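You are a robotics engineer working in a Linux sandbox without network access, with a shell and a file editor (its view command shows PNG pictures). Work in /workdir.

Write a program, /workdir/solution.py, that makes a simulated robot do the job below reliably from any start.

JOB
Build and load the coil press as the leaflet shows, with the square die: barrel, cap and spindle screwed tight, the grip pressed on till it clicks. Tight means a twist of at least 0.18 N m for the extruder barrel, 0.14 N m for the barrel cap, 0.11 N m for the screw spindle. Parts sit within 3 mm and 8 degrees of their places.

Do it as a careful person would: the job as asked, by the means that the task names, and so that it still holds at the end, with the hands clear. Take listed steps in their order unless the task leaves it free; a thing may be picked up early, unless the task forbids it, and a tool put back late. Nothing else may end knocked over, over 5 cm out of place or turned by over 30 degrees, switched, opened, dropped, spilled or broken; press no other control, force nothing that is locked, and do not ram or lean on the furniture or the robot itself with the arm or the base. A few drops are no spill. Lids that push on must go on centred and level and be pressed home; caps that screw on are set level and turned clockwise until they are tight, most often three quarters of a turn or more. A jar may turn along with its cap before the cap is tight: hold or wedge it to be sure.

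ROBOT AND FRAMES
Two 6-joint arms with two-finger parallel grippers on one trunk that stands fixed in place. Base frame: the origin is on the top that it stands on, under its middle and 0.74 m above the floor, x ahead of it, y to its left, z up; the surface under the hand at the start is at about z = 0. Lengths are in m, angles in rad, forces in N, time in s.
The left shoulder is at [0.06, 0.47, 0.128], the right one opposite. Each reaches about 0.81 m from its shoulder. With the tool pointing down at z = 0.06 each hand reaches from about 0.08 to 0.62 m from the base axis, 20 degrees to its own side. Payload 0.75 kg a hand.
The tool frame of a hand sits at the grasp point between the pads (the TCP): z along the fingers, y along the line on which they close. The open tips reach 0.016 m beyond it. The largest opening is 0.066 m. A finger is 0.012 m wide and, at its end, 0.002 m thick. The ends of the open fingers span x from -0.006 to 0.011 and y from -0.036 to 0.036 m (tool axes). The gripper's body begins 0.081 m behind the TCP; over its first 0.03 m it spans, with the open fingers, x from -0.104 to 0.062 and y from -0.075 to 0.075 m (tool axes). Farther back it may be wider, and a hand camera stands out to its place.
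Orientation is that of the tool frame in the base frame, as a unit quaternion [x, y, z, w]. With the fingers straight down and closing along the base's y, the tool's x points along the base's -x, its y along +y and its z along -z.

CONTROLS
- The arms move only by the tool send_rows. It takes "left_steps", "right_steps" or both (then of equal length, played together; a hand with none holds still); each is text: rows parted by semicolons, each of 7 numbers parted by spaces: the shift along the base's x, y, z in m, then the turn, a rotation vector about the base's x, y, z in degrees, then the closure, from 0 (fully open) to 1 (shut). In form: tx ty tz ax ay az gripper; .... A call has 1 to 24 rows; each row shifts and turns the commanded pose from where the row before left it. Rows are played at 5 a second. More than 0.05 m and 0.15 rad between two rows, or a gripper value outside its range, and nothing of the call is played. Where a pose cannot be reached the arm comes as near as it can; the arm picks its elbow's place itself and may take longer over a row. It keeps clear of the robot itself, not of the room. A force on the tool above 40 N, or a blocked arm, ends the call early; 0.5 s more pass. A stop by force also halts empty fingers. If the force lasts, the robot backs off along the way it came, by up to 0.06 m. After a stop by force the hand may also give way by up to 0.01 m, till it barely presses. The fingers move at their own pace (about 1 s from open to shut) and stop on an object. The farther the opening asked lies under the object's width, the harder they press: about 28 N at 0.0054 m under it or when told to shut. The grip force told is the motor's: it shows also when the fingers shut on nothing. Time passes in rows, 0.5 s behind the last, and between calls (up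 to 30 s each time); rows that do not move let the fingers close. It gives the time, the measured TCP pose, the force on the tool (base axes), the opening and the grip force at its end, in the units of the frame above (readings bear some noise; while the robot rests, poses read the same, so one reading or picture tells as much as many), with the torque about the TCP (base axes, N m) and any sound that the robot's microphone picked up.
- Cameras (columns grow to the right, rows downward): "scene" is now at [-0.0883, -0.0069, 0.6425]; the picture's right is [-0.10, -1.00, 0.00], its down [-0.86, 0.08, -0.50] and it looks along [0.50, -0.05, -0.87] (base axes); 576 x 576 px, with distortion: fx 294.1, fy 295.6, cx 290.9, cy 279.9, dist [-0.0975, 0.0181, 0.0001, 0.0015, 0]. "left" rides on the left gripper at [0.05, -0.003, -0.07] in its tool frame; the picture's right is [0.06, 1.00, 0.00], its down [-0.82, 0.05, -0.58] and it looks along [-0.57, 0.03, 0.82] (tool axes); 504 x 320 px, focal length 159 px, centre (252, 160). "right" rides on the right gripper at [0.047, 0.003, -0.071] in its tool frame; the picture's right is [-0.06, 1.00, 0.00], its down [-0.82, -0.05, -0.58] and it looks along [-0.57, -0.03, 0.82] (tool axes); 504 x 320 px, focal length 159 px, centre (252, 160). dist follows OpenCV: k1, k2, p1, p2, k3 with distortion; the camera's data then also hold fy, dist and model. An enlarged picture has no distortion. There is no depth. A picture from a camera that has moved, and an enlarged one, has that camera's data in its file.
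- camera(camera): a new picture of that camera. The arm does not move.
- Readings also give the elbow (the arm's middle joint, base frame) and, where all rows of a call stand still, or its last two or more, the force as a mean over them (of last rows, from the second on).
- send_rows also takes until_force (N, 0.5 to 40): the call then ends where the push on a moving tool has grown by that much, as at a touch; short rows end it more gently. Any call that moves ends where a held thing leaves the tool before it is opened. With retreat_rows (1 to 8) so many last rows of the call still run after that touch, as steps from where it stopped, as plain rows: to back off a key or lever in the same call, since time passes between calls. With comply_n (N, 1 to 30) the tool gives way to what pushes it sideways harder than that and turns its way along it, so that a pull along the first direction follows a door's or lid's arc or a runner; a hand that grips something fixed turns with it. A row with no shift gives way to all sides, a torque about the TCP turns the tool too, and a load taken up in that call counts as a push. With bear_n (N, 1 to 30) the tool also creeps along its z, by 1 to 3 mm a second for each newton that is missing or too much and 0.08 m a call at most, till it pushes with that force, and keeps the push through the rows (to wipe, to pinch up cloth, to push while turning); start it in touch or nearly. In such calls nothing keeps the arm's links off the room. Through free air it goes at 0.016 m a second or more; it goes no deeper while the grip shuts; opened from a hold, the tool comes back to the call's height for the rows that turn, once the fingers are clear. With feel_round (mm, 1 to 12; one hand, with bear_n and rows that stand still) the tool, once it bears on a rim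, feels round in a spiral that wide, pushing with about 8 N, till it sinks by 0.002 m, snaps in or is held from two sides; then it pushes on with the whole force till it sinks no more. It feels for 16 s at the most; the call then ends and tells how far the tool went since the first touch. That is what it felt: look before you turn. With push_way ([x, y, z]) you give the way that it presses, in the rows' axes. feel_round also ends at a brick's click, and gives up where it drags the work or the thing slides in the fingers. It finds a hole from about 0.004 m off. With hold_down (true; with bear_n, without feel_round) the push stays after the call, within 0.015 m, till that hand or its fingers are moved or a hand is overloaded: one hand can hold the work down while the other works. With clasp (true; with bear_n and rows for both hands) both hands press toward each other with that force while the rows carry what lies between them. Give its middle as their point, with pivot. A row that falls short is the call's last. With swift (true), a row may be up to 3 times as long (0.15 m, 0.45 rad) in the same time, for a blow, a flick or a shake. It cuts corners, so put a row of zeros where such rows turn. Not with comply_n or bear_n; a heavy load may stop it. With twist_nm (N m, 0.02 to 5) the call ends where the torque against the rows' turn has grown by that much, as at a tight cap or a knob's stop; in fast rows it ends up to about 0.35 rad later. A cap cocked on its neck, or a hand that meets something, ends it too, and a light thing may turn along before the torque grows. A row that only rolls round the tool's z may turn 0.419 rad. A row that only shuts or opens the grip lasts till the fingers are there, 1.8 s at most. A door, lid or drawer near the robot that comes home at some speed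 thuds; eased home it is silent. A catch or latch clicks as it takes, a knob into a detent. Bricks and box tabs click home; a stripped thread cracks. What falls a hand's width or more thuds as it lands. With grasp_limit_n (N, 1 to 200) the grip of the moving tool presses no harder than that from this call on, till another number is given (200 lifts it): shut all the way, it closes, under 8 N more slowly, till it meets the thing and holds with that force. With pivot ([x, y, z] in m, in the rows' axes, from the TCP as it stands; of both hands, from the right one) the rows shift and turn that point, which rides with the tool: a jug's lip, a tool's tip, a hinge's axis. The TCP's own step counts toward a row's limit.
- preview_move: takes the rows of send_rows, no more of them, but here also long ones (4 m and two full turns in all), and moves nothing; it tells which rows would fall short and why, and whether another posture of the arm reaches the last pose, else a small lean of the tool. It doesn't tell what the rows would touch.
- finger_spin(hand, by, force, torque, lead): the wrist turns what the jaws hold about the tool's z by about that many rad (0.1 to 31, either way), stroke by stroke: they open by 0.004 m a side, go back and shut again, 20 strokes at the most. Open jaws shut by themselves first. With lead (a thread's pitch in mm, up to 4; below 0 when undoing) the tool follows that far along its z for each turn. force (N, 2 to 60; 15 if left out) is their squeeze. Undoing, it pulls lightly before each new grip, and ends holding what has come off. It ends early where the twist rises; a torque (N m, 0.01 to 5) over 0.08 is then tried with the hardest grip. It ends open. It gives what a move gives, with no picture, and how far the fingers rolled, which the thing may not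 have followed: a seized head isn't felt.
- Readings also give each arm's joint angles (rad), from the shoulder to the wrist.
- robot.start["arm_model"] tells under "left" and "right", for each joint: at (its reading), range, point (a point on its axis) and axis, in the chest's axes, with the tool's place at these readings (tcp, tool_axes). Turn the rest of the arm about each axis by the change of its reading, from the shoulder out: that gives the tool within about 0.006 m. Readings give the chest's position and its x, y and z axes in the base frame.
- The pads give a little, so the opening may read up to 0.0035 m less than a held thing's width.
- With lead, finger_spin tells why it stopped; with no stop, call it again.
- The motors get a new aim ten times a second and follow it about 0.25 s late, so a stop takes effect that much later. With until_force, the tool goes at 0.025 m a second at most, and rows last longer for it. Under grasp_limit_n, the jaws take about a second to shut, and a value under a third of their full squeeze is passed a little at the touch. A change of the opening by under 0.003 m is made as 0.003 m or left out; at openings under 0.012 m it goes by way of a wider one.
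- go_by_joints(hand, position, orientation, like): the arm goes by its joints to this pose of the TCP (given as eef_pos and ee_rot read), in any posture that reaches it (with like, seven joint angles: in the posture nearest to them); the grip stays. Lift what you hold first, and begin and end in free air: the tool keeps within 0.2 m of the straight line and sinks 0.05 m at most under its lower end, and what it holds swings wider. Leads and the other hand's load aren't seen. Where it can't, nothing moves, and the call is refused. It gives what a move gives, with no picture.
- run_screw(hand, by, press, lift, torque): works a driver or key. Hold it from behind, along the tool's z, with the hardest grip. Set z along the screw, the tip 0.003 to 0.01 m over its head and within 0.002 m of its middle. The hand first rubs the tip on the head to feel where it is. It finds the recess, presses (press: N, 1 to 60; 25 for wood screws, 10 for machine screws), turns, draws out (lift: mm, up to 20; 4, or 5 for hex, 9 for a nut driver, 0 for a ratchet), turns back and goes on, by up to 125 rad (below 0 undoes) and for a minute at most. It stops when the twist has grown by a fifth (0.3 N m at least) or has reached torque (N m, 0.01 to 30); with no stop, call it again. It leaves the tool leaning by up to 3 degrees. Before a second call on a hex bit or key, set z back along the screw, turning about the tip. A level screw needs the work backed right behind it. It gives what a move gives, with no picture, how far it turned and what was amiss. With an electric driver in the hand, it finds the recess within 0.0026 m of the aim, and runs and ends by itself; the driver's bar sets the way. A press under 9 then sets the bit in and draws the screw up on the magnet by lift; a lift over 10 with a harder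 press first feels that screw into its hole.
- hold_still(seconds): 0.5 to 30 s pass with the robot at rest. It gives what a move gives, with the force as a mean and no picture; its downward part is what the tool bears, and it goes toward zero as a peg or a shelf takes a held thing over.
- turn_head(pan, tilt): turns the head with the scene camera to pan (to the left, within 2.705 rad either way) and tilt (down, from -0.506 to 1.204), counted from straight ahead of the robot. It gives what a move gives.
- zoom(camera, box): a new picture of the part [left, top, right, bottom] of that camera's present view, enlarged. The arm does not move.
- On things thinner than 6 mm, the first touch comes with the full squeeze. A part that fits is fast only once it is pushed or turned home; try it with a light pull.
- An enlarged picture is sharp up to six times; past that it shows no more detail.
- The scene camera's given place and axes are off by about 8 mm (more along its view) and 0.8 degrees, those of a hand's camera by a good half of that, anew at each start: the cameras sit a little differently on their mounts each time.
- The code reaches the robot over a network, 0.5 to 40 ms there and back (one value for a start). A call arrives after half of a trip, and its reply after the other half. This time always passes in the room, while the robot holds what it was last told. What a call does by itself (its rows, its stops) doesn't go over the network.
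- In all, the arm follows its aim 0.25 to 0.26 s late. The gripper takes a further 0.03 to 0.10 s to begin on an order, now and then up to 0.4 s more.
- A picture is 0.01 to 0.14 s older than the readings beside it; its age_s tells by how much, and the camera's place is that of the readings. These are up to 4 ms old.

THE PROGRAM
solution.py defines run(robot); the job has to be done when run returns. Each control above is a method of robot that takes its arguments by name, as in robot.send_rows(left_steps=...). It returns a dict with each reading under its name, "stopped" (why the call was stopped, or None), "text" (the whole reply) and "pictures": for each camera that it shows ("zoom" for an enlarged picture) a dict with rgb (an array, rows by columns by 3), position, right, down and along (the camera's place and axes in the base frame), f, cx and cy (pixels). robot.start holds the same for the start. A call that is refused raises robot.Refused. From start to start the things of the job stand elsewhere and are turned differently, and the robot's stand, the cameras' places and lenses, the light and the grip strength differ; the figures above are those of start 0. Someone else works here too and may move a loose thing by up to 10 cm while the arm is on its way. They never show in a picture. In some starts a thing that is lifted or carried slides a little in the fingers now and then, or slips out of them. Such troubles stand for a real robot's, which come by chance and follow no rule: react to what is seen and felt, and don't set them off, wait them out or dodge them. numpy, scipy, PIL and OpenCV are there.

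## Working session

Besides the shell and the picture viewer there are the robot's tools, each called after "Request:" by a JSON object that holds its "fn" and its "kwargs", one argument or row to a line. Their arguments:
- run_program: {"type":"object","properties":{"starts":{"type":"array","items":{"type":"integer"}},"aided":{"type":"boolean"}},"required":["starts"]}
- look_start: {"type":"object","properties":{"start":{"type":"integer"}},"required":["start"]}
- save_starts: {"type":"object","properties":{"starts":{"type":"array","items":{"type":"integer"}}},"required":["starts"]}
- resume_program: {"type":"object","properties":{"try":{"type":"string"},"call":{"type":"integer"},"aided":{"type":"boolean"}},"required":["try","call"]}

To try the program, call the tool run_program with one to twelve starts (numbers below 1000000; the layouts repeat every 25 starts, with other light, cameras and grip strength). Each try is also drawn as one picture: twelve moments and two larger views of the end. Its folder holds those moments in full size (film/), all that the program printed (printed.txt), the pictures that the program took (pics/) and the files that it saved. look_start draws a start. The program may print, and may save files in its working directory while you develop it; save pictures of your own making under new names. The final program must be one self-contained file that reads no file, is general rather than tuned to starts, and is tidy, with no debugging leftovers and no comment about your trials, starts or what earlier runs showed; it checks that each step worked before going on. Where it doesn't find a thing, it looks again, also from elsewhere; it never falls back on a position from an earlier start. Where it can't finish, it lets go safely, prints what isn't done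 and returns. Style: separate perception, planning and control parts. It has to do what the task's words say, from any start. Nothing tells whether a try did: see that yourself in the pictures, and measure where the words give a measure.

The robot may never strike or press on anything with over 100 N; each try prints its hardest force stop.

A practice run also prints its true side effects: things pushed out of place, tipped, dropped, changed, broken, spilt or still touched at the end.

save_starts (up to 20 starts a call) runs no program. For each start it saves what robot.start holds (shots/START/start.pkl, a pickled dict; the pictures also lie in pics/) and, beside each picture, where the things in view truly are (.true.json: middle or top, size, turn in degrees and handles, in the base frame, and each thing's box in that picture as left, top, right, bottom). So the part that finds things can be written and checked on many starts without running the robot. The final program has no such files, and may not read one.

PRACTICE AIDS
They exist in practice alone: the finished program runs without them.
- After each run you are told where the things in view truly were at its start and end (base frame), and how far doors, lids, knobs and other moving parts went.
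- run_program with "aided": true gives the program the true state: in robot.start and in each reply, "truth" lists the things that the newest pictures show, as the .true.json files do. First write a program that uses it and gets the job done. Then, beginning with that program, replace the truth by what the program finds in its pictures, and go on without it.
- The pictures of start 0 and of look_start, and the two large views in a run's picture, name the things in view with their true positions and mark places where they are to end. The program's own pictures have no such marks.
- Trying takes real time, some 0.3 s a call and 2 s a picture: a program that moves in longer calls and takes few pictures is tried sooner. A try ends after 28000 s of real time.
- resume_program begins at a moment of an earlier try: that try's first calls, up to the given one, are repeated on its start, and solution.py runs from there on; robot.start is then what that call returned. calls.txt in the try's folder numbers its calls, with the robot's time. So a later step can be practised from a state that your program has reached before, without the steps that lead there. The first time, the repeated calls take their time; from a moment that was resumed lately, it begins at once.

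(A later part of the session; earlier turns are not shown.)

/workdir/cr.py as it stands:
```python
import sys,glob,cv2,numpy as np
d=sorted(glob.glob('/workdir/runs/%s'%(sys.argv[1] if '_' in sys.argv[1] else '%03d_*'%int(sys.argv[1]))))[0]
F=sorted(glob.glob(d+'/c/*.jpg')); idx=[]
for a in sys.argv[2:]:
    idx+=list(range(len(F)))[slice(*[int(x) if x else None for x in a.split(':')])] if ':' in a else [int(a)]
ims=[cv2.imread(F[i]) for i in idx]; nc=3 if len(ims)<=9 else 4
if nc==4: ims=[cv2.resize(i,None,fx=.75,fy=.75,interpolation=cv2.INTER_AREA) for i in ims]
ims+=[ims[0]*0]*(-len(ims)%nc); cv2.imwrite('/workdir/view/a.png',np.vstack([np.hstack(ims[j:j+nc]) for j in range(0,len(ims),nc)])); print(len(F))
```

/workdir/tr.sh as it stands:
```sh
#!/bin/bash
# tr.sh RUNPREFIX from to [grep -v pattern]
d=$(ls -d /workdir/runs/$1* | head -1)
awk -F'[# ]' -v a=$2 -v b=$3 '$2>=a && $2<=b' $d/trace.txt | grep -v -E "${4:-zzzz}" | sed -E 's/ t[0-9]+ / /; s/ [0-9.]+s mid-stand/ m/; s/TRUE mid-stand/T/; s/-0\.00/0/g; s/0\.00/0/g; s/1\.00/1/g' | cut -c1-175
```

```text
start 177: the program ran to its end; ended at 1653 s after 760 calls; force stops 1, the hardest at 40 N; side effects: none; picture: runs/053_start177/film.png
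truly, at the start (base frame, m): extruder stand middle [0.53, -0.075, 0.046], turned 90.0 degrees; sealing ring middle [0.49, -0.345, 0.023], turned 90.0 degrees; square die middle [0.58, -0.295, 0.023], turned 90.0 degrees; terracotta clay plug middle [0.674, 0.051, 0.012], turned 25.0 degrees; white clay plug middle [0.403, -0.118, 0.024], turned 106.0 degrees; extruder piston middle [0.609, 0.042, 0.022], turned -149.0 degrees; extruder barrel middle [0.388, -0.328, 0.035], turned 101.0 degrees; barrel cap middle [0.481, 0.144, 0.023], turned 107.0 degrees; screw spindle middle [0.522, 0.29, 0.018], turned 60.0 degrees; black hand grip middle [0.628, 0.271, 0.02], turned -41.0 degrees; coil press leaflet middle [0.244, -0.032, 0.133], turned 93.0 degrees; coil press ware board middle [0.51, -0.075, 0.02], turned 90.0 degrees; strap die middle [0.58, -0.225, 0.023], turned 90.0 degrees; round die middle [0.58, -0.365, 0.023], turned 90.0 degrees; blue towel middle [0.322, -0.541, 0.019], its own corners [[0.266, -0.623, 0.001], [0.216, -0.476, 0.002], [0.312, -0.466, 0.029], [0.437, -0.581, 0.001]], 25% lying open; teal t-shirt middle [0.382, 0.415, 0.035], its own corners (two of the hem, then the upper outer ends) [[0.462, 0.409, 0.002], [0.383, 0.389, 0.001], [0.364, 0.513, 0.001], [0.442, 0.341, 0.003]], the middle of its top edge [0.289, 0.467, 0.002], 18% lying open
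truly, at the end (base frame, m): extruder stand middle [0.526, -0.075, 0.046], turned 92.0 degrees; sealing ring middle [0.526, -0.075, 0.064], turned 92.0 degrees; terracotta clay plug middle [0.526, -0.076, 0.098], turned -116.0 degrees; white clay plug middle [0.526, -0.076, 0.122], turned 14.0 degrees; extruder piston middle [0.526, -0.075, 0.144], turned 116.0 degrees; extruder barrel middle [0.526, -0.075, 0.114], turned 35.0 degrees; barrel cap middle [0.526, -0.075, 0.161], turned -104.0 degrees; screw spindle middle [0.526, -0.075, 0.193], turned 171.0 degrees; black hand grip middle [0.526, -0.075, 0.227], turned -168.0 degrees; blue towel middle [0.322, -0.541, 0.019], its own corners [[0.266, -0.623, 0.001], [0.216, -0.476, 0.002], [0.312, -0.466, 0.029], [0.437, -0.581, 0.001]], 25% lying open; teal t-shirt middle [0.382, 0.415, 0.035], its own corners (two of the hem, then the upper outer ends) [[0.462, 0.409, 0.002], [0.383, 0.389, 0.001], [0.364, 0.513, 0.001], [0.442, 0.341, 0.003]], the middle of its top edge [0.289, 0.467, 0.002], 18% lying open; folded teal t-shirt middle [0.546, 0.668, 0.031], turned 91.0 degrees; folded teal t-shirt middle [0.537, 0.663, 0.01], turned 89.0 degrees; round die middle [0.58, -0.366, 0.023], turned 90.0 degrees
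#74 Trouble: the sealing ring slipped out of the fingers.
#113 The sealing ring is in place.
#142 The square die is in place.
#261 The extruder barrel is down and turns no more under a twist of 0.23 N m.
#263 The extruder barrel is in place.
#316 The terracotta clay plug is in place.
#347 The white clay plug is in place.
#405 The extruder piston is in place.
#538 The barrel cap is down and turns no more under a twist of 0.18 N m.
#540 The barrel cap is in place.
#693 The screw spindle is down and turns no more under a twist of 0.14 N m.
#695 The screw spindle is in place.
#758 The black hand grip is in place.
#758 The coil press is built and loaded.

start 179: the program ran to its end; ended at 2861 s after 1270 calls; force stops 0; side effects: none; picture: runs/053_start179/film.png
truly, at the start (base frame, m): extruder stand middle [0.547, -0.071, 0.046], turned 91.0 degrees; sealing ring middle [0.512, -0.342, 0.023], turned 91.0 degrees; square die middle [0.601, -0.29, 0.023], turned 91.0 degrees; terracotta clay plug middle [0.435, -0.033, 0.024], turned 168.0 degrees; white clay plug middle [0.61, 0.038, 0.024], turned 93.0 degrees; extruder piston middle [0.538, 0.117, 0.022], turned -100.0 degrees; extruder barrel middle [0.368, -0.244, 0.025], turned -171.0 degrees; barrel cap middle [0.415, 0.087, 0.023], turned 151.0 degrees; screw spindle middle [0.341, 0.164, 0.012], turned -111.0 degrees; black hand grip middle [0.594, 0.261, 0.022], turned 106.0 degrees; coil press leaflet middle [0.233, -0.094, 0.133], turned 91.0 degrees; coil press ware board middle [0.527, -0.071, 0.02], turned 91.0 degrees; teal t-shirt middle [0.382, 0.415, 0.035], its own corners (two of the hem, then the upper outer ends) [[0.462, 0.409, 0.002], [0.383, 0.389, 0.001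], [0.364, 0.513, 0.001], [0.442, 0.342, 0.003]], the middle of its top edge [0.289, 0.467, 0.002], 18% lying open; strap die middle [0.599, -0.22, 0.023], turned 91.0 degrees; blue towel middle [0.323, -0.541, 0.019], its own corners [[0.266, -0.623, 0.001], [0.216, -0.476, 0.002], [0.312, -0.466, 0.029], [0.437, -0.581, 0.001]], 25% lying open; round die middle [0.602, -0.36, 0.023], turned 91.0 degrees
truly, at the end (base frame, m): extruder stand middle [0.543, -0.072, 0.046], turned 93.0 degrees; sealing ring middle [0.544, -0.073, 0.064], turned 5.0 degrees; terracotta clay plug middle [0.544, -0.072, 0.098], turned 119.0 degrees; white clay plug middle [0.544, -0.072, 0.122], turned -16.0 degrees; extruder piston middle [0.543, -0.073, 0.144], turned 143.0 degrees; extruder barrel middle [0.543, -0.072, 0.114], turned -45.0 degrees; barrel cap middle [0.543, -0.072, 0.161], turned -33.0 degrees; screw spindle middle [0.433, 0.107, 0.024], turned -43.0 degrees; black hand grip middle [0.594, 0.26, 0.022], turned 106.0 degrees; blue towel middle [0.323, -0.541, 0.019], its own corners [[0.266, -0.623, 0.001], [0.216, -0.476, 0.002], [0.312, -0.466, 0.029], [0.437, -0.581, 0.001]], 25% lying open; teal t-shirt middle [0.382, 0.415, 0.035], its own corners (two of the hem, then the upper outer ends) [[0.462, 0.409, 0.002], [0.383, 0.389, 0.001], [0.364, 0.513, 0.001], [0.442, 0.342, 0.003]], the middle of its top edge [0.289, 0.467, 0.002], 18% lying open; folded teal t-shirt middle [0.545, 0.668, 0.031], turned 91.0 degrees; folded teal t-shirt middle [0.537, 0.663, 0.01], turned 89.0 degrees
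#93 The sealing ring is in place.
#117 The square die stayed on the rim.
#125 Trouble: the square die sat awry in the fingers.
#136 Trouble: stopped in row 11 (right hand): the held thing left the tool; the commanded pose is now the measured one.
#137 Trouble: the square die slipped out of the fingers.
#172 The square die is in place.
#314 The extruder barrel is down and turns no more under a twist of 0.23 N m.
#316 The extruder barrel is in place.
#345 The terracotta clay plug is in place.
#411 The white clay plug is in place.
#470 The extruder piston is in place.
#507 Trouble: stopped in row 9 (right hand): the held thing left the tool; the commanded pose is now the measured one.
#508 Trouble: the barrel cap slipped out of the fingers.
#653 The barrel cap is down and turns no more under a twist of 0.18 N m.
#655 The barrel cap is in place.
#729 Trouble: no grasp of the screw spindle reaches the press.
#800 Trouble: no grasp of the screw spindle reaches the press.
#869 Trouble: no grasp of the screw spindle reaches the press.
#946 Trouble: no grasp of the screw spindle reaches the press.
#977 Trouble: the screw spindle slipped out of the fingers.
#1062 Trouble: no grasp of the screw spindle reaches the press.
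#1095 Trouble: the screw spindle slipped out of the fingers.
#1173 Trouble: no grasp of the screw spindle reaches the press.
#1184 Trouble: the screw spindle slipped out of the fingers.
#1268 Trouble: no grasp of the screw spindle reaches the press.
#1268 Stopped: the screw spindle could not be built in. Not built in: screw spindle, black hand grip.

start 180: the program ran to its end; ended at 529 s after 220 calls; force stops 0; side effects: none; picture: runs/053_start180/film.png
truly, at the start (base frame, m): extruder stand middle [0.535, -0.034, 0.046], turned -88.0 degrees; sealing ring middle [0.49, -0.345, 0.023], turned 90.0 degrees; square die middle [0.58, -0.295, 0.023], turned 90.0 degrees; terracotta clay plug middle [0.477, 0.115, 0.024], turned -91.0 degrees; white clay plug middle [0.418, 0.052, 0.024], turned -167.0 degrees; extruder piston middle [0.577, 0.155, 0.022], turned 178.0 degrees; extruder barrel middle [0.395, -0.325, 0.036], turned 139.0 degrees; barrel cap middle [0.651, 0.135, 0.02], turned 180.0 degrees; screw spindle middle [0.356, 0.158, 0.012], turned -133.0 degrees; black hand grip middle [0.385, 0.237, 0.022], turned 5.0 degrees; coil press leaflet middle [0.23, -0.075, 0.133], turned 90.0 degrees; coil press ware board middle [0.51, -0.075, 0.02], turned 90.0 degrees; strap die middle [0.58, -0.225, 0.023], turned 90.0 degrees; teal t-shirt middle [0.382, 0.415, 0.035], its own corners (two of the hem, then the upper outer ends) [[0.462, 0.409, 0.002], [0.383, 0.389, 0.001], [0.364, 0.513, 0.001], [0.442, 0.341, 0.003]], the middle of its top edge [0.289, 0.467, 0.002], 18% lying open; blue towel middle [0.322, -0.541, 0.019], its own corners [[0.266, -0.623, 0.001], [0.216, -0.476, 0.002], [0.312, -0.466, 0.029], [0.437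, -0.581, 0.001]], 25% lying open
truly, at the end (base frame, m): extruder stand middle [0.535, -0.034, 0.046], turned -88.0 degrees; sealing ring middle [0.536, -0.032, 0.077], turned 32.0 degrees; square die middle [0.58, -0.295, 0.023], turned 90.0 degrees; terracotta clay plug middle [0.477, 0.115, 0.024], turned -91.0 degrees; white clay plug middle [0.418, 0.052, 0.024], turned -167.0 degrees; extruder piston middle [0.577, 0.155, 0.022], turned 178.0 degrees; extruder barrel middle [0.397, -0.322, 0.035], turned 89.0 degrees; barrel cap middle [0.651, 0.135, 0.02], turned -180.0 degrees; screw spindle middle [0.356, 0.158, 0.012], turned -133.0 degrees; black hand grip middle [0.385, 0.237, 0.022], turned 5.0 degrees; blue towel middle [0.322, -0.541, 0.019], its own corners [[0.266, -0.623, 0.001], [0.216, -0.476, 0.002], [0.312, -0.466, 0.029], [0.437, -0.581, 0.001]], 25% lying open; teal t-shirt middle [0.382, 0.415, 0.035], its own corners (two of the hem, then the upper outer ends) [[0.462, 0.409, 0.002], [0.383, 0.389, 0.001], [0.364, 0.513, 0.001], [0.442, 0.341, 0.003]], the middle of its top edge [0.289, 0.467, 0.002], 18% lying open; folded teal t-shirt middle [0.546, 0.668, 0.031], turned 91.0 degrees; folded teal t-shirt middle [0.537, 0.663, 0.01], turned 89.0 degrees; round die middle [0.58, -0.365, 0.023], turned 90.0 degrees
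#100 The sealing ring is not in its seat.
#137 The sealing ring stayed on the rim.
#139 Trouble: the sealing ring slipped out of the fingers.
#144 The sealing ring is not in its seat.
#157 Trouble: the sealing ring slipped out of the fingers.
#162 The sealing ring is not in its seat.
#181 Trouble: the fingers missed the sealing ring.
#194 Trouble: the sealing ring does not lie as it was seen.
#201 The sealing ring is not in its seat.
#211 Trouble: the sealing ring does not lie as it was seen.
#218 The sealing ring is not in its seat.
#218 Stopped: the sealing ring could not be built in. Not built in: sealing ring, square die, extruder barrel, terracotta clay plug, white clay plug, extruder piston, barrel cap, screw spindle, black hand grip.

start 181: the program ran to its end; ended at 599 s after 280 calls; force stops 0; side effects: none; picture: runs/053_start181/film.png
truly, at the start (base frame, m): extruder stand middle [0.549, -0.059, 0.046], turned 88.0 degrees; sealing ring middle [0.497, -0.327, 0.023], turned 88.0 degrees; square die middle [0.589, -0.281, 0.023], turned 88.0 degrees; terracotta clay plug middle [0.41, 0.117, 0.024], turned -86.0 degrees; white clay plug middle [0.381, 0.053, 0.016], turned 87.0 degrees; extruder piston middle [0.638, 0.101, 0.022], turned 121.0 degrees; extruder barrel middle [0.444, -0.225, 0.037], turned 72.0 degrees; barrel cap middle [0.53, 0.118, 0.023], turned -16.0 degrees; screw spindle middle [0.533, 0.296, 0.016], turned 112.0 degrees; black hand grip middle [0.601, 0.228, 0.022], turned -64.0 degrees; coil press leaflet middle [0.23, -0.022, 0.133], turned 80.0 degrees; coil press ware board middle [0.529, -0.058, 0.02], turned 88.0 degrees; strap die middle [0.592, -0.211, 0.023], turned 88.0 degrees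; round die middle [0.586, -0.351, 0.023], turned 88.0 degrees; teal t-shirt middle [0.382, 0.415, 0.035], its own corners (two of the hem, then the upper outer ends) [[0.462, 0.409, 0.002], [0.383, 0.389, 0.001], [0.364, 0.513, 0.001], [0.442, 0.341, 0.003]], the middle of its top edge [0.289, 0.467, 0.002], 18% lying open; blue towel middle [0.322, -0.541, 0.019], its own corners [[0.266, -0.623, 0.001], [0.216, -0.476, 0.002], [0.312, -0.466, 0.029], [0.437, -0.581, 0.001]], 25% lying open
truly, at the end (base frame, m): extruder stand middle [0.548, -0.059, 0.046], turned 88.0 degrees; sealing ring middle [0.549, -0.058, 0.065], turned 0.0 degrees; square die middle [0.534, -0.16, 0.017], turned 80.0 degrees; terracotta clay plug middle [0.41, 0.117, 0.024], turned -86.0 degrees; white clay plug middle [0.381, 0.053, 0.016], turned 87.0 degrees; extruder piston middle [0.638, 0.101, 0.022], turned 121.0 degrees; extruder barrel middle [0.444, -0.225, 0.037], turned 72.0 degrees; barrel cap middle [0.53, 0.118, 0.023], turned -16.0 degrees; screw spindle middle [0.533, 0.296, 0.016], turned 112.0 degrees; black hand grip middle [0.601, 0.228, 0.022], turned -64.0 degrees; blue towel middle [0.322, -0.541, 0.019], its own corners [[0.266, -0.623, 0.001], [0.216, -0.476, 0.002], [0.312, -0.466, 0.029], [0.437, -0.581, 0.001]], 25% lying open; teal t-shirt middle [0.382, 0.415, 0.035], its own corners (two of the hem, then the upper outer ends) [[0.462, 0.409, 0.002], [0.383, 0.389, 0.001], [0.364, 0.513, 0.001], [0.442, 0.341, 0.003]], the middle of its top edge [0.289, 0.467, 0.002], 18% lying open; folded teal t-shirt middle [0.546, 0.668, 0.031], turned 91.0 degrees; folded teal t-shirt middle [0.537, 0.663, 0.01], turned 89.0 degrees; round die middle [0.586, -0.351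, 0.023], turned 88.0 degrees
#78 Trouble: the fingers missed the sealing ring.
#114 The sealing ring is not in its seat.
#154 The sealing ring is in place.
#167 Trouble: stopped in row 17 (right hand): the held thing left the tool; the commanded pose is now the measured one.
#168 Trouble: the square die slipped out of the fingers.
#173 The square die is not in its seat.
#186 Trouble: the fingers missed the square die.
#195 Trouble: the square die does not lie as it was seen.
#201 The square die is not in its seat.
#214 Trouble: the fingers missed the square die.
#232 Trouble: the fingers missed the square die.
#249 Trouble: the fingers missed the square die.
#264 Trouble: the fingers missed the square die.
#278 Trouble: the fingers missed the square die.
#278 Stopped: the square die could not be built in. Not built in: square die, extruder barrel, terracotta clay plug, white clay plug, extruder piston, barrel cap, screw spindle, black hand grip.

start 182: the program ran to its end; ended at 1793 s after 884 calls; force stops 0; side effects: none; picture: runs/053_start182/film.png
truly, at the start (base frame, m): extruder stand middle [0.53, -0.075, 0.046], turned 90.0 degrees; sealing ring middle [0.49, -0.345, 0.023], turned 90.0 degrees; square die middle [0.58, -0.295, 0.023], turned 90.0 degrees; terracotta clay plug middle [0.556, 0.078, 0.024], turned -17.0 degrees; white clay plug middle [0.356, 0.141, 0.016], turned 88.0 degrees; extruder piston middle [0.626, 0.072, 0.022], turned 125.0 degrees; extruder barrel middle [0.409, -0.317, 0.037], turned -41.0 degrees; barrel cap middle [0.385, -0.129, 0.023], turned -101.0 degrees; screw spindle middle [0.488, 0.232, 0.024], turned -70.0 degrees; black hand grip middle [0.423, 0.272, 0.02], turned -89.0 degrees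; coil press leaflet middle [0.207, -0.082, 0.133], turned 90.0 degrees; coil press ware board middle [0.51, -0.075, 0.02], turned 90.0 degrees; strap die middle [0.58, -0.225, 0.023], turned 90.0 degrees; teal t-shirt middle [0.382, 0.415, 0.035], its own corners (two of the hem, then the upper outer ends) [[0.462, 0.409, 0.002], [0.383, 0.389, 0.001], [0.364, 0.513, 0.001], [0.442, 0.341, 0.003]], the middle of its top edge [0.289, 0.467, 0.002], 18% lying open; blue towel middle [0.322, -0.541, 0.019], its own corners [[0.266, -0.623, 0.001], [0.216, -0.476, 0.002], [0.312, -0.466, 0.029], [0.437, -0.581, 0.001]], 25% lying open
truly, at the end (base frame, m): extruder stand middle [0.53, -0.075, 0.046], turned 90.0 degrees; sealing ring middle [0.53, -0.075, 0.064], turned 90.0 degrees; terracotta clay plug middle [0.53, -0.075, 0.098], turned -103.0 degrees; white clay plug middle [0.53, -0.076, 0.122], turned -57.0 degrees; extruder piston middle [0.53, -0.076, 0.144], turned 22.0 degrees; extruder barrel middle [0.53, -0.075, 0.114], turned 54.0 degrees; barrel cap middle [0.53, -0.075, 0.161], turned 10.0 degrees; screw spindle middle [0.53, -0.075, 0.193], turned -132.0 degrees; black hand grip middle [0.53, -0.075, 0.227], turned 92.0 degrees; blue towel middle [0.322, -0.541, 0.019], its own corners [[0.266, -0.623, 0.001], [0.216, -0.476, 0.002], [0.312, -0.466, 0.029], [0.437, -0.581, 0.001]], 25% lying open; teal t-shirt middle [0.382, 0.415, 0.035], its own corners (two of the hem, then the upper outer ends) [[0.462, 0.409, 0.002], [0.383, 0.389, 0.001], [0.364, 0.513, 0.001], [0.442, 0.341, 0.003]], the middle of its top edge [0.289, 0.467, 0.002], 18% lying open; folded teal t-shirt middle [0.546, 0.668, 0.031], turned 91.0 degrees; folded teal t-shirt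 middle [0.537, 0.663, 0.01], turned 89.0 degrees; round die middle [0.58, -0.365, 0.023], turned 90.0 degrees
#95 The sealing ring is not in its seat.
#114 Trouble: the fingers missed the sealing ring.
#157 The sealing ring is in place.
#187 The square die is in place.
#309 The extruder barrel is down and turns no more under a twist of 0.23 N m.
#311 The extruder barrel is in place.
#370 The terracotta clay plug is in place.
#424 The white clay plug is in place.
#480 The extruder piston is in place.
#596 The barrel cap is down and turns no more under a twist of 0.18 N m.
#598 The barrel cap is in place.
#762 The screw spindle is down and turns no more under a twist of 0.14 N m.
#764 The screw spindle is in place.
#772 Trouble: the black hand grip is not where it was seen.
#792 Trouble: the black hand grip is not where it was seen.
#808 Trouble: the black hand grip is not where it was seen.
#882 The black hand grip is in place.
#882 The coil press is built and loaded.

start 184: the program ran to its end; ended at 1569 s after 740 calls; force stops 0; side effects: none; picture: runs/053_start184/film.png
truly, at the start (base frame, m): extruder stand middle [0.53, -0.075, 0.046], turned 90.0 degrees; sealing ring middle [0.49, -0.345, 0.023], turned 90.0 degrees; square die middle [0.58, -0.295, 0.023], turned 90.0 degrees; terracotta clay plug middle [0.366, 0.079, 0.018], turned -86.0 degrees; white clay plug middle [0.353, -0.031, 0.016], turned -88.0 degrees; extruder piston middle [0.529, 0.118, 0.022], turned 167.0 degrees; extruder barrel middle [0.406, -0.397, 0.036], turned -83.0 degrees; barrel cap middle [0.669, 0.166, 0.011], turned 14.0 degrees; screw spindle middle [0.481, 0.269, 0.017], turned 105.0 degrees; black hand grip middle [0.591, 0.23, 0.022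], turned 100.0 degrees; coil press leaflet middle [0.223, -0.061, 0.133], turned 89.0 degrees; coil press ware board middle [0.51, -0.075, 0.02], turned 90.0 degrees; strap die middle [0.58, -0.225, 0.023], turned 90.0 degrees; round die middle [0.58, -0.365, 0.023], turned 90.0 degrees; blue towel middle [0.323, -0.541, 0.019], its own corners [[0.266, -0.623, 0.001], [0.216, -0.476, 0.002], [0.312, -0.466, 0.029], [0.437, -0.581, 0.001]], 25% lying open; teal t-shirt middle [0.382, 0.415, 0.035], its own corners (two of the hem, then the upper outer ends) [[0.462, 0.409, 0.002], [0.383, 0.389, 0.001], [0.364, 0.513, 0.001], [0.442, 0.342, 0.003]], the middle of its top edge [0.289, 0.467, 0.002], 18% lying open
truly, at the end (base frame, m): extruder stand middle [0.533, -0.076, 0.046], turned 92.0 degrees; sealing ring middle [0.533, -0.076, 0.064], turned 92.0 degrees; terracotta clay plug middle [0.533, -0.077, 0.098], turned -40.0 degrees; white clay plug middle [0.533, -0.076, 0.122], turned -101.0 degrees; extruder piston middle [0.533, -0.076, 0.144], turned 100.0 degrees; extruder barrel middle [0.533, -0.076, 0.114], turned 30.0 degrees; barrel cap middle [0.533, -0.076, 0.162], turned 102.0 degrees; screw spindle middle [0.533, -0.076, 0.193], turned -115.0 degrees; black hand grip middle [0.533, -0.076, 0.227], turned 20.0 degrees; blue towel middle [0.323, -0.541, 0.019], its own corners [[0.266, -0.623, 0.001], [0.216, -0.476, 0.002], [0.312, -0.466, 0.029], [0.437, -0.581, 0.001]], 25% lying open; teal t-shirt middle [0.382, 0.415, 0.035], its own corners (two of the hem, then the upper outer ends) [[0.462, 0.409, 0.002], [0.383, 0.389, 0.001], [0.364, 0.513, 0.001], [0.442, 0.342, 0.003]], the middle of its top edge [0.289, 0.467, 0.002], 18% lying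 open; folded teal t-shirt middle [0.545, 0.668, 0.031], turned 91.0 degrees; folded teal t-shirt middle [0.537, 0.663, 0.01], turned 89.0 degrees; round die middle [0.58, -0.365, 0.023], turned 90.0 degrees
#95 The sealing ring is in place.
#128 The square die is in place.
#232 The extruder barrel is down and turns no more under a twist of 0.23 N m.
#234 The extruder barrel is in place.
#290 The terracotta clay plug is in place.
#324 The white clay plug is in place.
#383 The extruder piston is in place.
#536 The barrel cap is down and turns no more under a twist of 0.18 N m.
#538 The barrel cap is in place.
#678 The screw spindle is down and turns no more under a twist of 0.14 N m.
#680 The screw spindle is in place.
#738 The black hand grip is in place.
#738 The coil press is built and loaded.

start 188: the program ran to its end; ended at 664 s after 330 calls; force stops 1, the hardest at 40 N; side effects: none; picture: runs/053_start188/film.png
truly, at the start (base frame, m): extruder stand middle [0.15, -0.051, 0.046], turned -111.0 degrees; sealing ring middle [0.21, 0.245, 0.023], turned -90.0 degrees; square die middle [0.12, 0.195, 0.023], turned -90.0 degrees; terracotta clay plug middle [0.295, 0.002, 0.024], turned 165.0 degrees; white clay plug middle [0.31, -0.113, 0.024], turned 72.0 degrees; extruder piston middle [0.149, -0.203, 0.022], turned 116.0 degrees; extruder barrel middle [0.209, 0.125, 0.037], turned -134.0 degrees; barrel cap middle [0.03, -0.27, 0.011], turned 174.0 degrees; screw spindle middle [0.361, -0.302, 0.012], turned -21.0 degrees; black hand grip middle [0.185, -0.291, 0.022], turned 80.0 degrees; coil press leaflet middle [0.484, 0.014, 0.133], turned -87.0 degrees; coil press ware board middle [0.19, -0.025, 0.02], turned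 -90.0 degrees; strap die middle [0.12, 0.125, 0.023], turned -90.0 degrees; teal t-shirt middle [0.318, -0.515, 0.035], its own corners (two of the hem, then the upper outer ends) [[0.238, -0.509, 0.002], [0.317, -0.489, 0.001], [0.336, -0.613, 0.001], [0.258, -0.442, 0.003]], the middle of its top edge [0.411, -0.567, 0.002], 18% lying open; round die middle [0.12, 0.265, 0.023], turned -90.0 degrees; blue towel middle [0.377, 0.441, 0.019], its own corners [[0.434, 0.523, 0.001], [0.484, 0.376, 0.002], [0.388, 0.366, 0.029], [0.263, 0.481, 0.001]], 25% lying open
truly, at the end (base frame, m): extruder stand middle [0.15, -0.051, 0.046], turned -111.0 degrees; sealing ring middle [0.15, -0.051, 0.065], turned 26.0 degrees; square die middle [0.15, -0.052, 0.082], turned -115.0 degrees; terracotta clay plug middle [0.295, 0.002, 0.024], turned 165.0 degrees; white clay plug middle [0.31, -0.113, 0.024], turned 72.0 degrees; extruder piston middle [0.149, -0.203, 0.022], turned 115.0 degrees; extruder barrel middle [0.189, 0.143, 0.037], turned 144.0 degrees; barrel cap middle [0.03, -0.27, 0.011], turned 174.0 degrees; screw spindle middle [0.361, -0.302, 0.012], turned -21.0 degrees; black hand grip middle [0.185, -0.291, 0.022], turned 80.0 degrees; teal t-shirt middle [0.318, -0.515, 0.035], its own corners (two of the hem, then the upper outer ends) [[0.238, -0.509, 0.002], [0.317, -0.489, 0.001], [0.336, -0.613, 0.001], [0.258, -0.442, 0.003]], the middle of its top edge [0.411, -0.567, 0.002], 18% lying open; blue towel middle [0.377, 0.441, 0.019], its own corners [[0.434, 0.523, 0.001], [0.484, 0.376, 0.002], [0.388, 0.366, 0.029], [0.263, 0.481, 0.001]], 25% lying open; folded teal t-shirt middle [0.155, -0.768, 0.031], turned -89.0 degrees; folded teal t-shirt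 middle [0.163, -0.763, 0.01], turned -91.0 degrees
#98 The sealing ring stayed on the rim.
#118 The sealing ring stayed on the rim.
#139 The sealing ring stayed on the rim.
#168 The sealing ring is in place.
#196 The square die stayed on the rim.
#219 The square die is not in its seat.
#230 Trouble: the fingers missed the square die.
#241 Trouble: the fingers missed the square die.
#253 Trouble: the fingers missed the square die.
#268 Trouble: the fingers missed the square die.
#281 Trouble: the fingers missed the square die.
#292 Trouble: the fingers missed the square die.
#304 Trouble: the fingers missed the square die.
#316 Trouble: the fingers missed the square die.
#327 Trouble: the fingers missed the square die.
#327 Stopped: the square die could not be built in. Not built in: square die, extruder barrel, terracotta clay plug, white clay plug, extruder piston, barrel cap, screw spindle, black hand grip.

start 194: the program ran to its end; ended at 1535 s after 738 calls; force stops 1, the hardest at 40 N; side effects: none; picture: runs/053_start194/film.png
truly, at the start (base frame, m): extruder stand middle [0.519, -0.052, 0.046], turned -28.0 degrees; sealing ring middle [0.49, -0.345, 0.023], turned 90.0 degrees; square die middle [0.58, -0.295, 0.023], turned 90.0 degrees; terracotta clay plug middle [0.356, -0.119, 0.016], turned -87.0 degrees; white clay plug middle [0.638, 0.161, 0.024], turned 137.0 degrees; extruder piston middle [0.355, -0.046, 0.016], turned -88.0 degrees; extruder barrel middle [0.403, -0.254, 0.037], turned 98.0 degrees; barrel cap middle [0.418, 0.129, 0.023], turned -62.0 degrees; screw spindle middle [0.661, 0.323, 0.012], turned 7.0 degrees; black hand grip middle [0.517, 0.236, 0.022], turned -170.0 degrees; coil press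 leaflet middle [0.205, -0.061, 0.133], turned 99.0 degrees; coil press ware board middle [0.51, -0.075, 0.02], turned 90.0 degrees; folded teal t-shirt middle [0.546, 0.668, 0.031], turned 91.0 degrees; folded teal t-shirt middle [0.537, 0.663, 0.01], turned 89.0 degrees; strap die middle [0.58, -0.225, 0.023], turned 90.0 degrees; teal t-shirt middle [0.382, 0.415, 0.035], its own corners (two of the hem, then the upper outer ends) [[0.462, 0.409, 0.002], [0.383, 0.389, 0.001], [0.364, 0.513, 0.001], [0.442, 0.341, 0.003]], the middle of its top edge [0.289, 0.467, 0.002], 18% lying open
truly, at the end (base frame, m): extruder stand middle [0.519, -0.053, 0.046], turned -28.0 degrees; sealing ring middle [0.519, -0.053, 0.064], turned 90.0 degrees; extruder barrel middle [0.519, -0.053, 0.114], turned 115.0 degrees; barrel cap middle [0.519, -0.053, 0.161], turned 151.0 degrees; screw spindle middle [0.519, -0.053, 0.193], turned -162.0 degrees; black hand grip middle [0.519, -0.053, 0.227], turned 139.0 degrees; blue towel middle [0.322, -0.541, 0.019], its own corners [[0.266, -0.623, 0.001], [0.216, -0.476, 0.002], [0.312, -0.466, 0.029], [0.437, -0.581, 0.001]], 25% lying open; teal t-shirt middle [0.382, 0.415, 0.035], its own corners (two of the hem, then the upper outer ends) [[0.462, 0.409, 0.002], [0.383, 0.389, 0.001], [0.364, 0.513, 0.001], [0.442, 0.341, 0.003]], the middle of its top edge [0.289, 0.467, 0.002], 18% lying open; folded teal t-shirt middle [0.546, 0.668, 0.031], turned 91.0 degrees; folded teal t-shirt middle [0.537, 0.663, 0.01], turned 89.0 degrees; round die middle [0.58, -0.365, 0.023], turned 90.0 degrees
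#90 The sealing ring is in place.
#118 The square die is in place.
#233 The extruder barrel is down and turns no more under a twist of 0.23 N m.
#235 The extruder barrel is in place.
#266 The terracotta clay plug is in place.
#307 The white clay plug is in place.
#355 The extruder piston is in place.
#497 The barrel cap is down and turns no more under a twist of 0.18 N m.
#499 The barrel cap is in place.
#626 The screw spindle is down and turns no more under a twist of 0.14 N m.
#628 The screw spindle is in place.
#661 Trouble: the black hand grip does not lie as it was seen.
#736 The black hand grip is in place.
#736 The coil press is built and loaded.

start 197: the program ran to its end; ended at 1685 s after 785 calls; force stops 0; side effects: none; picture: runs/053_start197/film.png
truly, at the start (base frame, m): extruder stand middle [0.53, -0.075, 0.046], turned 90.0 degrees; sealing ring middle [0.49, -0.345, 0.023], turned 90.0 degrees; square die middle [0.58, -0.295, 0.023], turned 90.0 degrees; terracotta clay plug middle [0.429, -0.044, 0.024], turned 34.0 degrees; white clay plug middle [0.357, 0.149, 0.016], turned 91.0 degrees; extruder piston middle [0.602, 0.169, 0.022], turned -12.0 degrees; extruder barrel middle [0.393, -0.267, 0.033], turned 81.0 degrees; barrel cap middle [0.43, 0.054, 0.023], turned -115.0 degrees; screw spindle middle [0.474, 0.324, 0.012], turned -71.0 degrees; black hand grip middle [0.669, 0.201, 0.01], turned -178.0 degrees; coil press leaflet middle [0.225, -0.063, 0.133], turned 91.0 degrees; coil press ware board middle [0.51, -0.075, 0.02], turned 90.0 degrees; strap die middle [0.58, -0.225, 0.023], turned 90.0 degrees; round die middle [0.58, -0.365, 0.023], turned 90.0 degrees; teal t-shirt middle [0.382,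 0.415, 0.035], its own corners (two of the hem, then the upper outer ends) [[0.462, 0.409, 0.002], [0.383, 0.389, 0.001], [0.364, 0.513, 0.001], [0.442, 0.341, 0.003]], the middle of its top edge [0.289, 0.467, 0.002], 18% lying open; blue towel middle [0.322, -0.541, 0.019], its own corners [[0.266, -0.623, 0.001], [0.216, -0.476, 0.002], [0.312, -0.466, 0.029], [0.437, -0.581, 0.001]], 25% lying open
truly, at the end (base frame, m): extruder stand middle [0.529, -0.076, 0.046], turned 90.0 degrees; sealing ring middle [0.529, -0.075, 0.064], turned 90.0 degrees; terracotta clay plug middle [0.528, -0.077, 0.098], turned -7.0 degrees; white clay plug middle [0.528, -0.076, 0.122], turned -85.0 degrees; extruder piston middle [0.529, -0.076, 0.144], turned -83.0 degrees; extruder barrel middle [0.529, -0.076, 0.114], turned 31.0 degrees; barrel cap middle [0.529, -0.076, 0.162], turned 58.0 degrees; screw spindle middle [0.529, -0.076, 0.193], turned 9.0 degrees; black hand grip middle [0.529, -0.076, 0.227], turned 78.0 degrees; blue towel middle [0.322, -0.541, 0.019], its own corners [[0.266, -0.623, 0.001], [0.216, -0.476, 0.002], [0.312, -0.466, 0.029], [0.437, -0.581, 0.001]], 25% lying open; teal t-shirt middle [0.382, 0.415, 0.035], its own corners (two of the hem, then the upper outer ends) [[0.462, 0.409, 0.002], [0.383, 0.389, 0.001], [0.364, 0.513, 0.001], [0.442, 0.341, 0.003]], the middle of its top edge [0.289, 0.467, 0.002], 18% lying open; folded teal t-shirt middle [0.546, 0.668, 0.031], turned 91.0 degrees; folded teal t-shirt middle [0.537, 0.663, 0.01], turned 89.0 degrees; round die middle [0.58, -0.365, 0.023], turned 90.0 degrees
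#91 The sealing ring is in place.
#121 The square die is in place.
#223 The extruder barrel is down and turns no more under a twist of 0.23 N m.
#225 The extruder barrel is in place.
#255 The terracotta clay plug is in place.
#306 The white clay plug is in place.
#315 Trouble: the extruder piston is not where it was seen.
#371 The extruder piston is in place.
#389 Trouble: the barrel cap slipped out of the fingers.
#530 The barrel cap is down and turns no more under a twist of 0.18 N m.
#532 The barrel cap is in place.
#697 The screw spindle is down and turns no more under a twist of 0.14 N m.
#699 The screw spindle is in place.
#738 Trouble: the black hand grip slipped out of the fingers.
#783 The black hand grip is in place.
#783 The coil press is built and loaded.
```

```bash
cd /workdir; ./tr.sh 053_start185 112 123 'foot|delivery|held' | cut -c1-150; echo; ./tr.sh 053_start188 208 231 'foot|delivery|held' | cut -c1-150
```

```text
#115 led in 0 [0.2 -0.1 65.6] tilt 0 F [13. 11.  4.] op 35.5
#116  c27 r square die [472.2 -120.9 77.5](-0.03 -0.03 1) e0.70 c1 s0.62 d [0.2 0.2 0.1] m [0.5 0.1 70.2] T [0.0 0.0 70.0] y154 t2
#116   on press [-0.4 -0.5 65.7](0.01 0.04 1) yaw -89
#122  c28 r square die [473.6 -119.7 76.4](-0.11 -0.09 0.99) e0.55 c1 s0.48 d [1.5 1.0 -0.5] m [1.5 1.0 69.0] T [0.0 0.0 70.0] y154 t0
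#122   on press [-1.2 -2.2 64.5](0.06 0.13 0.99) yaw -1
#122 >> The square die is not in its seat.

#208  c43 l square die [149.3 -55.1 78.1](0 0.04 1) e0.71 c1 s0.54 d [0.0 0.2 0.3] m [0.4 -0.6 70.3] T [0.0 -1.0 70.0] y-115 t3
#208   on press [-0.6 -0.7 65.8](0.04 0.01 1) yaw -90
#218  c44 r stand [148.2 -56.3 11.4](0 0.01 1) e0.48 c1 s0.49 d [-0.5 -1.7 -0.9] 0.5s
#219  c45 r square die [148.4 -56.9 83.4](-0.07 -0.03 1) e0.50 c1 s0.41 d [-0.5 -1.4 6.9] m [-0.5 -1.4 76.4] T [0.0 -1.0 70.0] y-115 t0
#219   on press [-1.2 -0.3 72.0](-0.06 0.05 1) yaw -4
#219 >> The square die is not in its seat.
#222  c46 r square die [148.9 -54.0 85.3](-0.03 -0.51 0.86) e0.63 c0.99 s0.60 d [0.7 0.8 1.3] m [0.3 -0.6 77.8] T [0.0 -1.0 70.0] y-115 t0
#223  c47 r square die [146.7 -61.4 96.1](0 0 1) e0.61 c0.99 s0.61 d [-2.1 -5.1 11.4] m [-1.8 -5.7 89.2] T [0.0 -1.0 70.0] y-115 t0
#223 PICK r square die cost 0.0 lean 0 tool [-0.  0. -1.] -> [148.5 -55.7 79.4](0 0 1)
#226  c48 r square die [146.0 -63.4 93.6](0 0 1) e0.68 c1 s0.66 d [-0.7 -2.0 -2.5] m [-2.5 -7.7 86.7] T [0.0 -1.0 70.0] y-115 t0
#228 shut 200 op 0.0 F 23
#230 >> Trouble: the fingers missed the square die.
```

```bash
cd /workdir && python cr.py 053_start185 27 28 && cp view/a.png view/b.png && python cr.py 053_start188 43 45 46 >/dev/null && python - <<'E'
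import cv2,numpy as np
a=cv2.imread('/workdir/view/a.png');b=cv2.imread('/workdir/view/b.png')
cv2.imwrite('/workdir/view/c.png',np.vstack([b[:,:1512],a[:,:1512]]) if a.shape[1]==b.shape[1] else a)
E
```

```text
54
```

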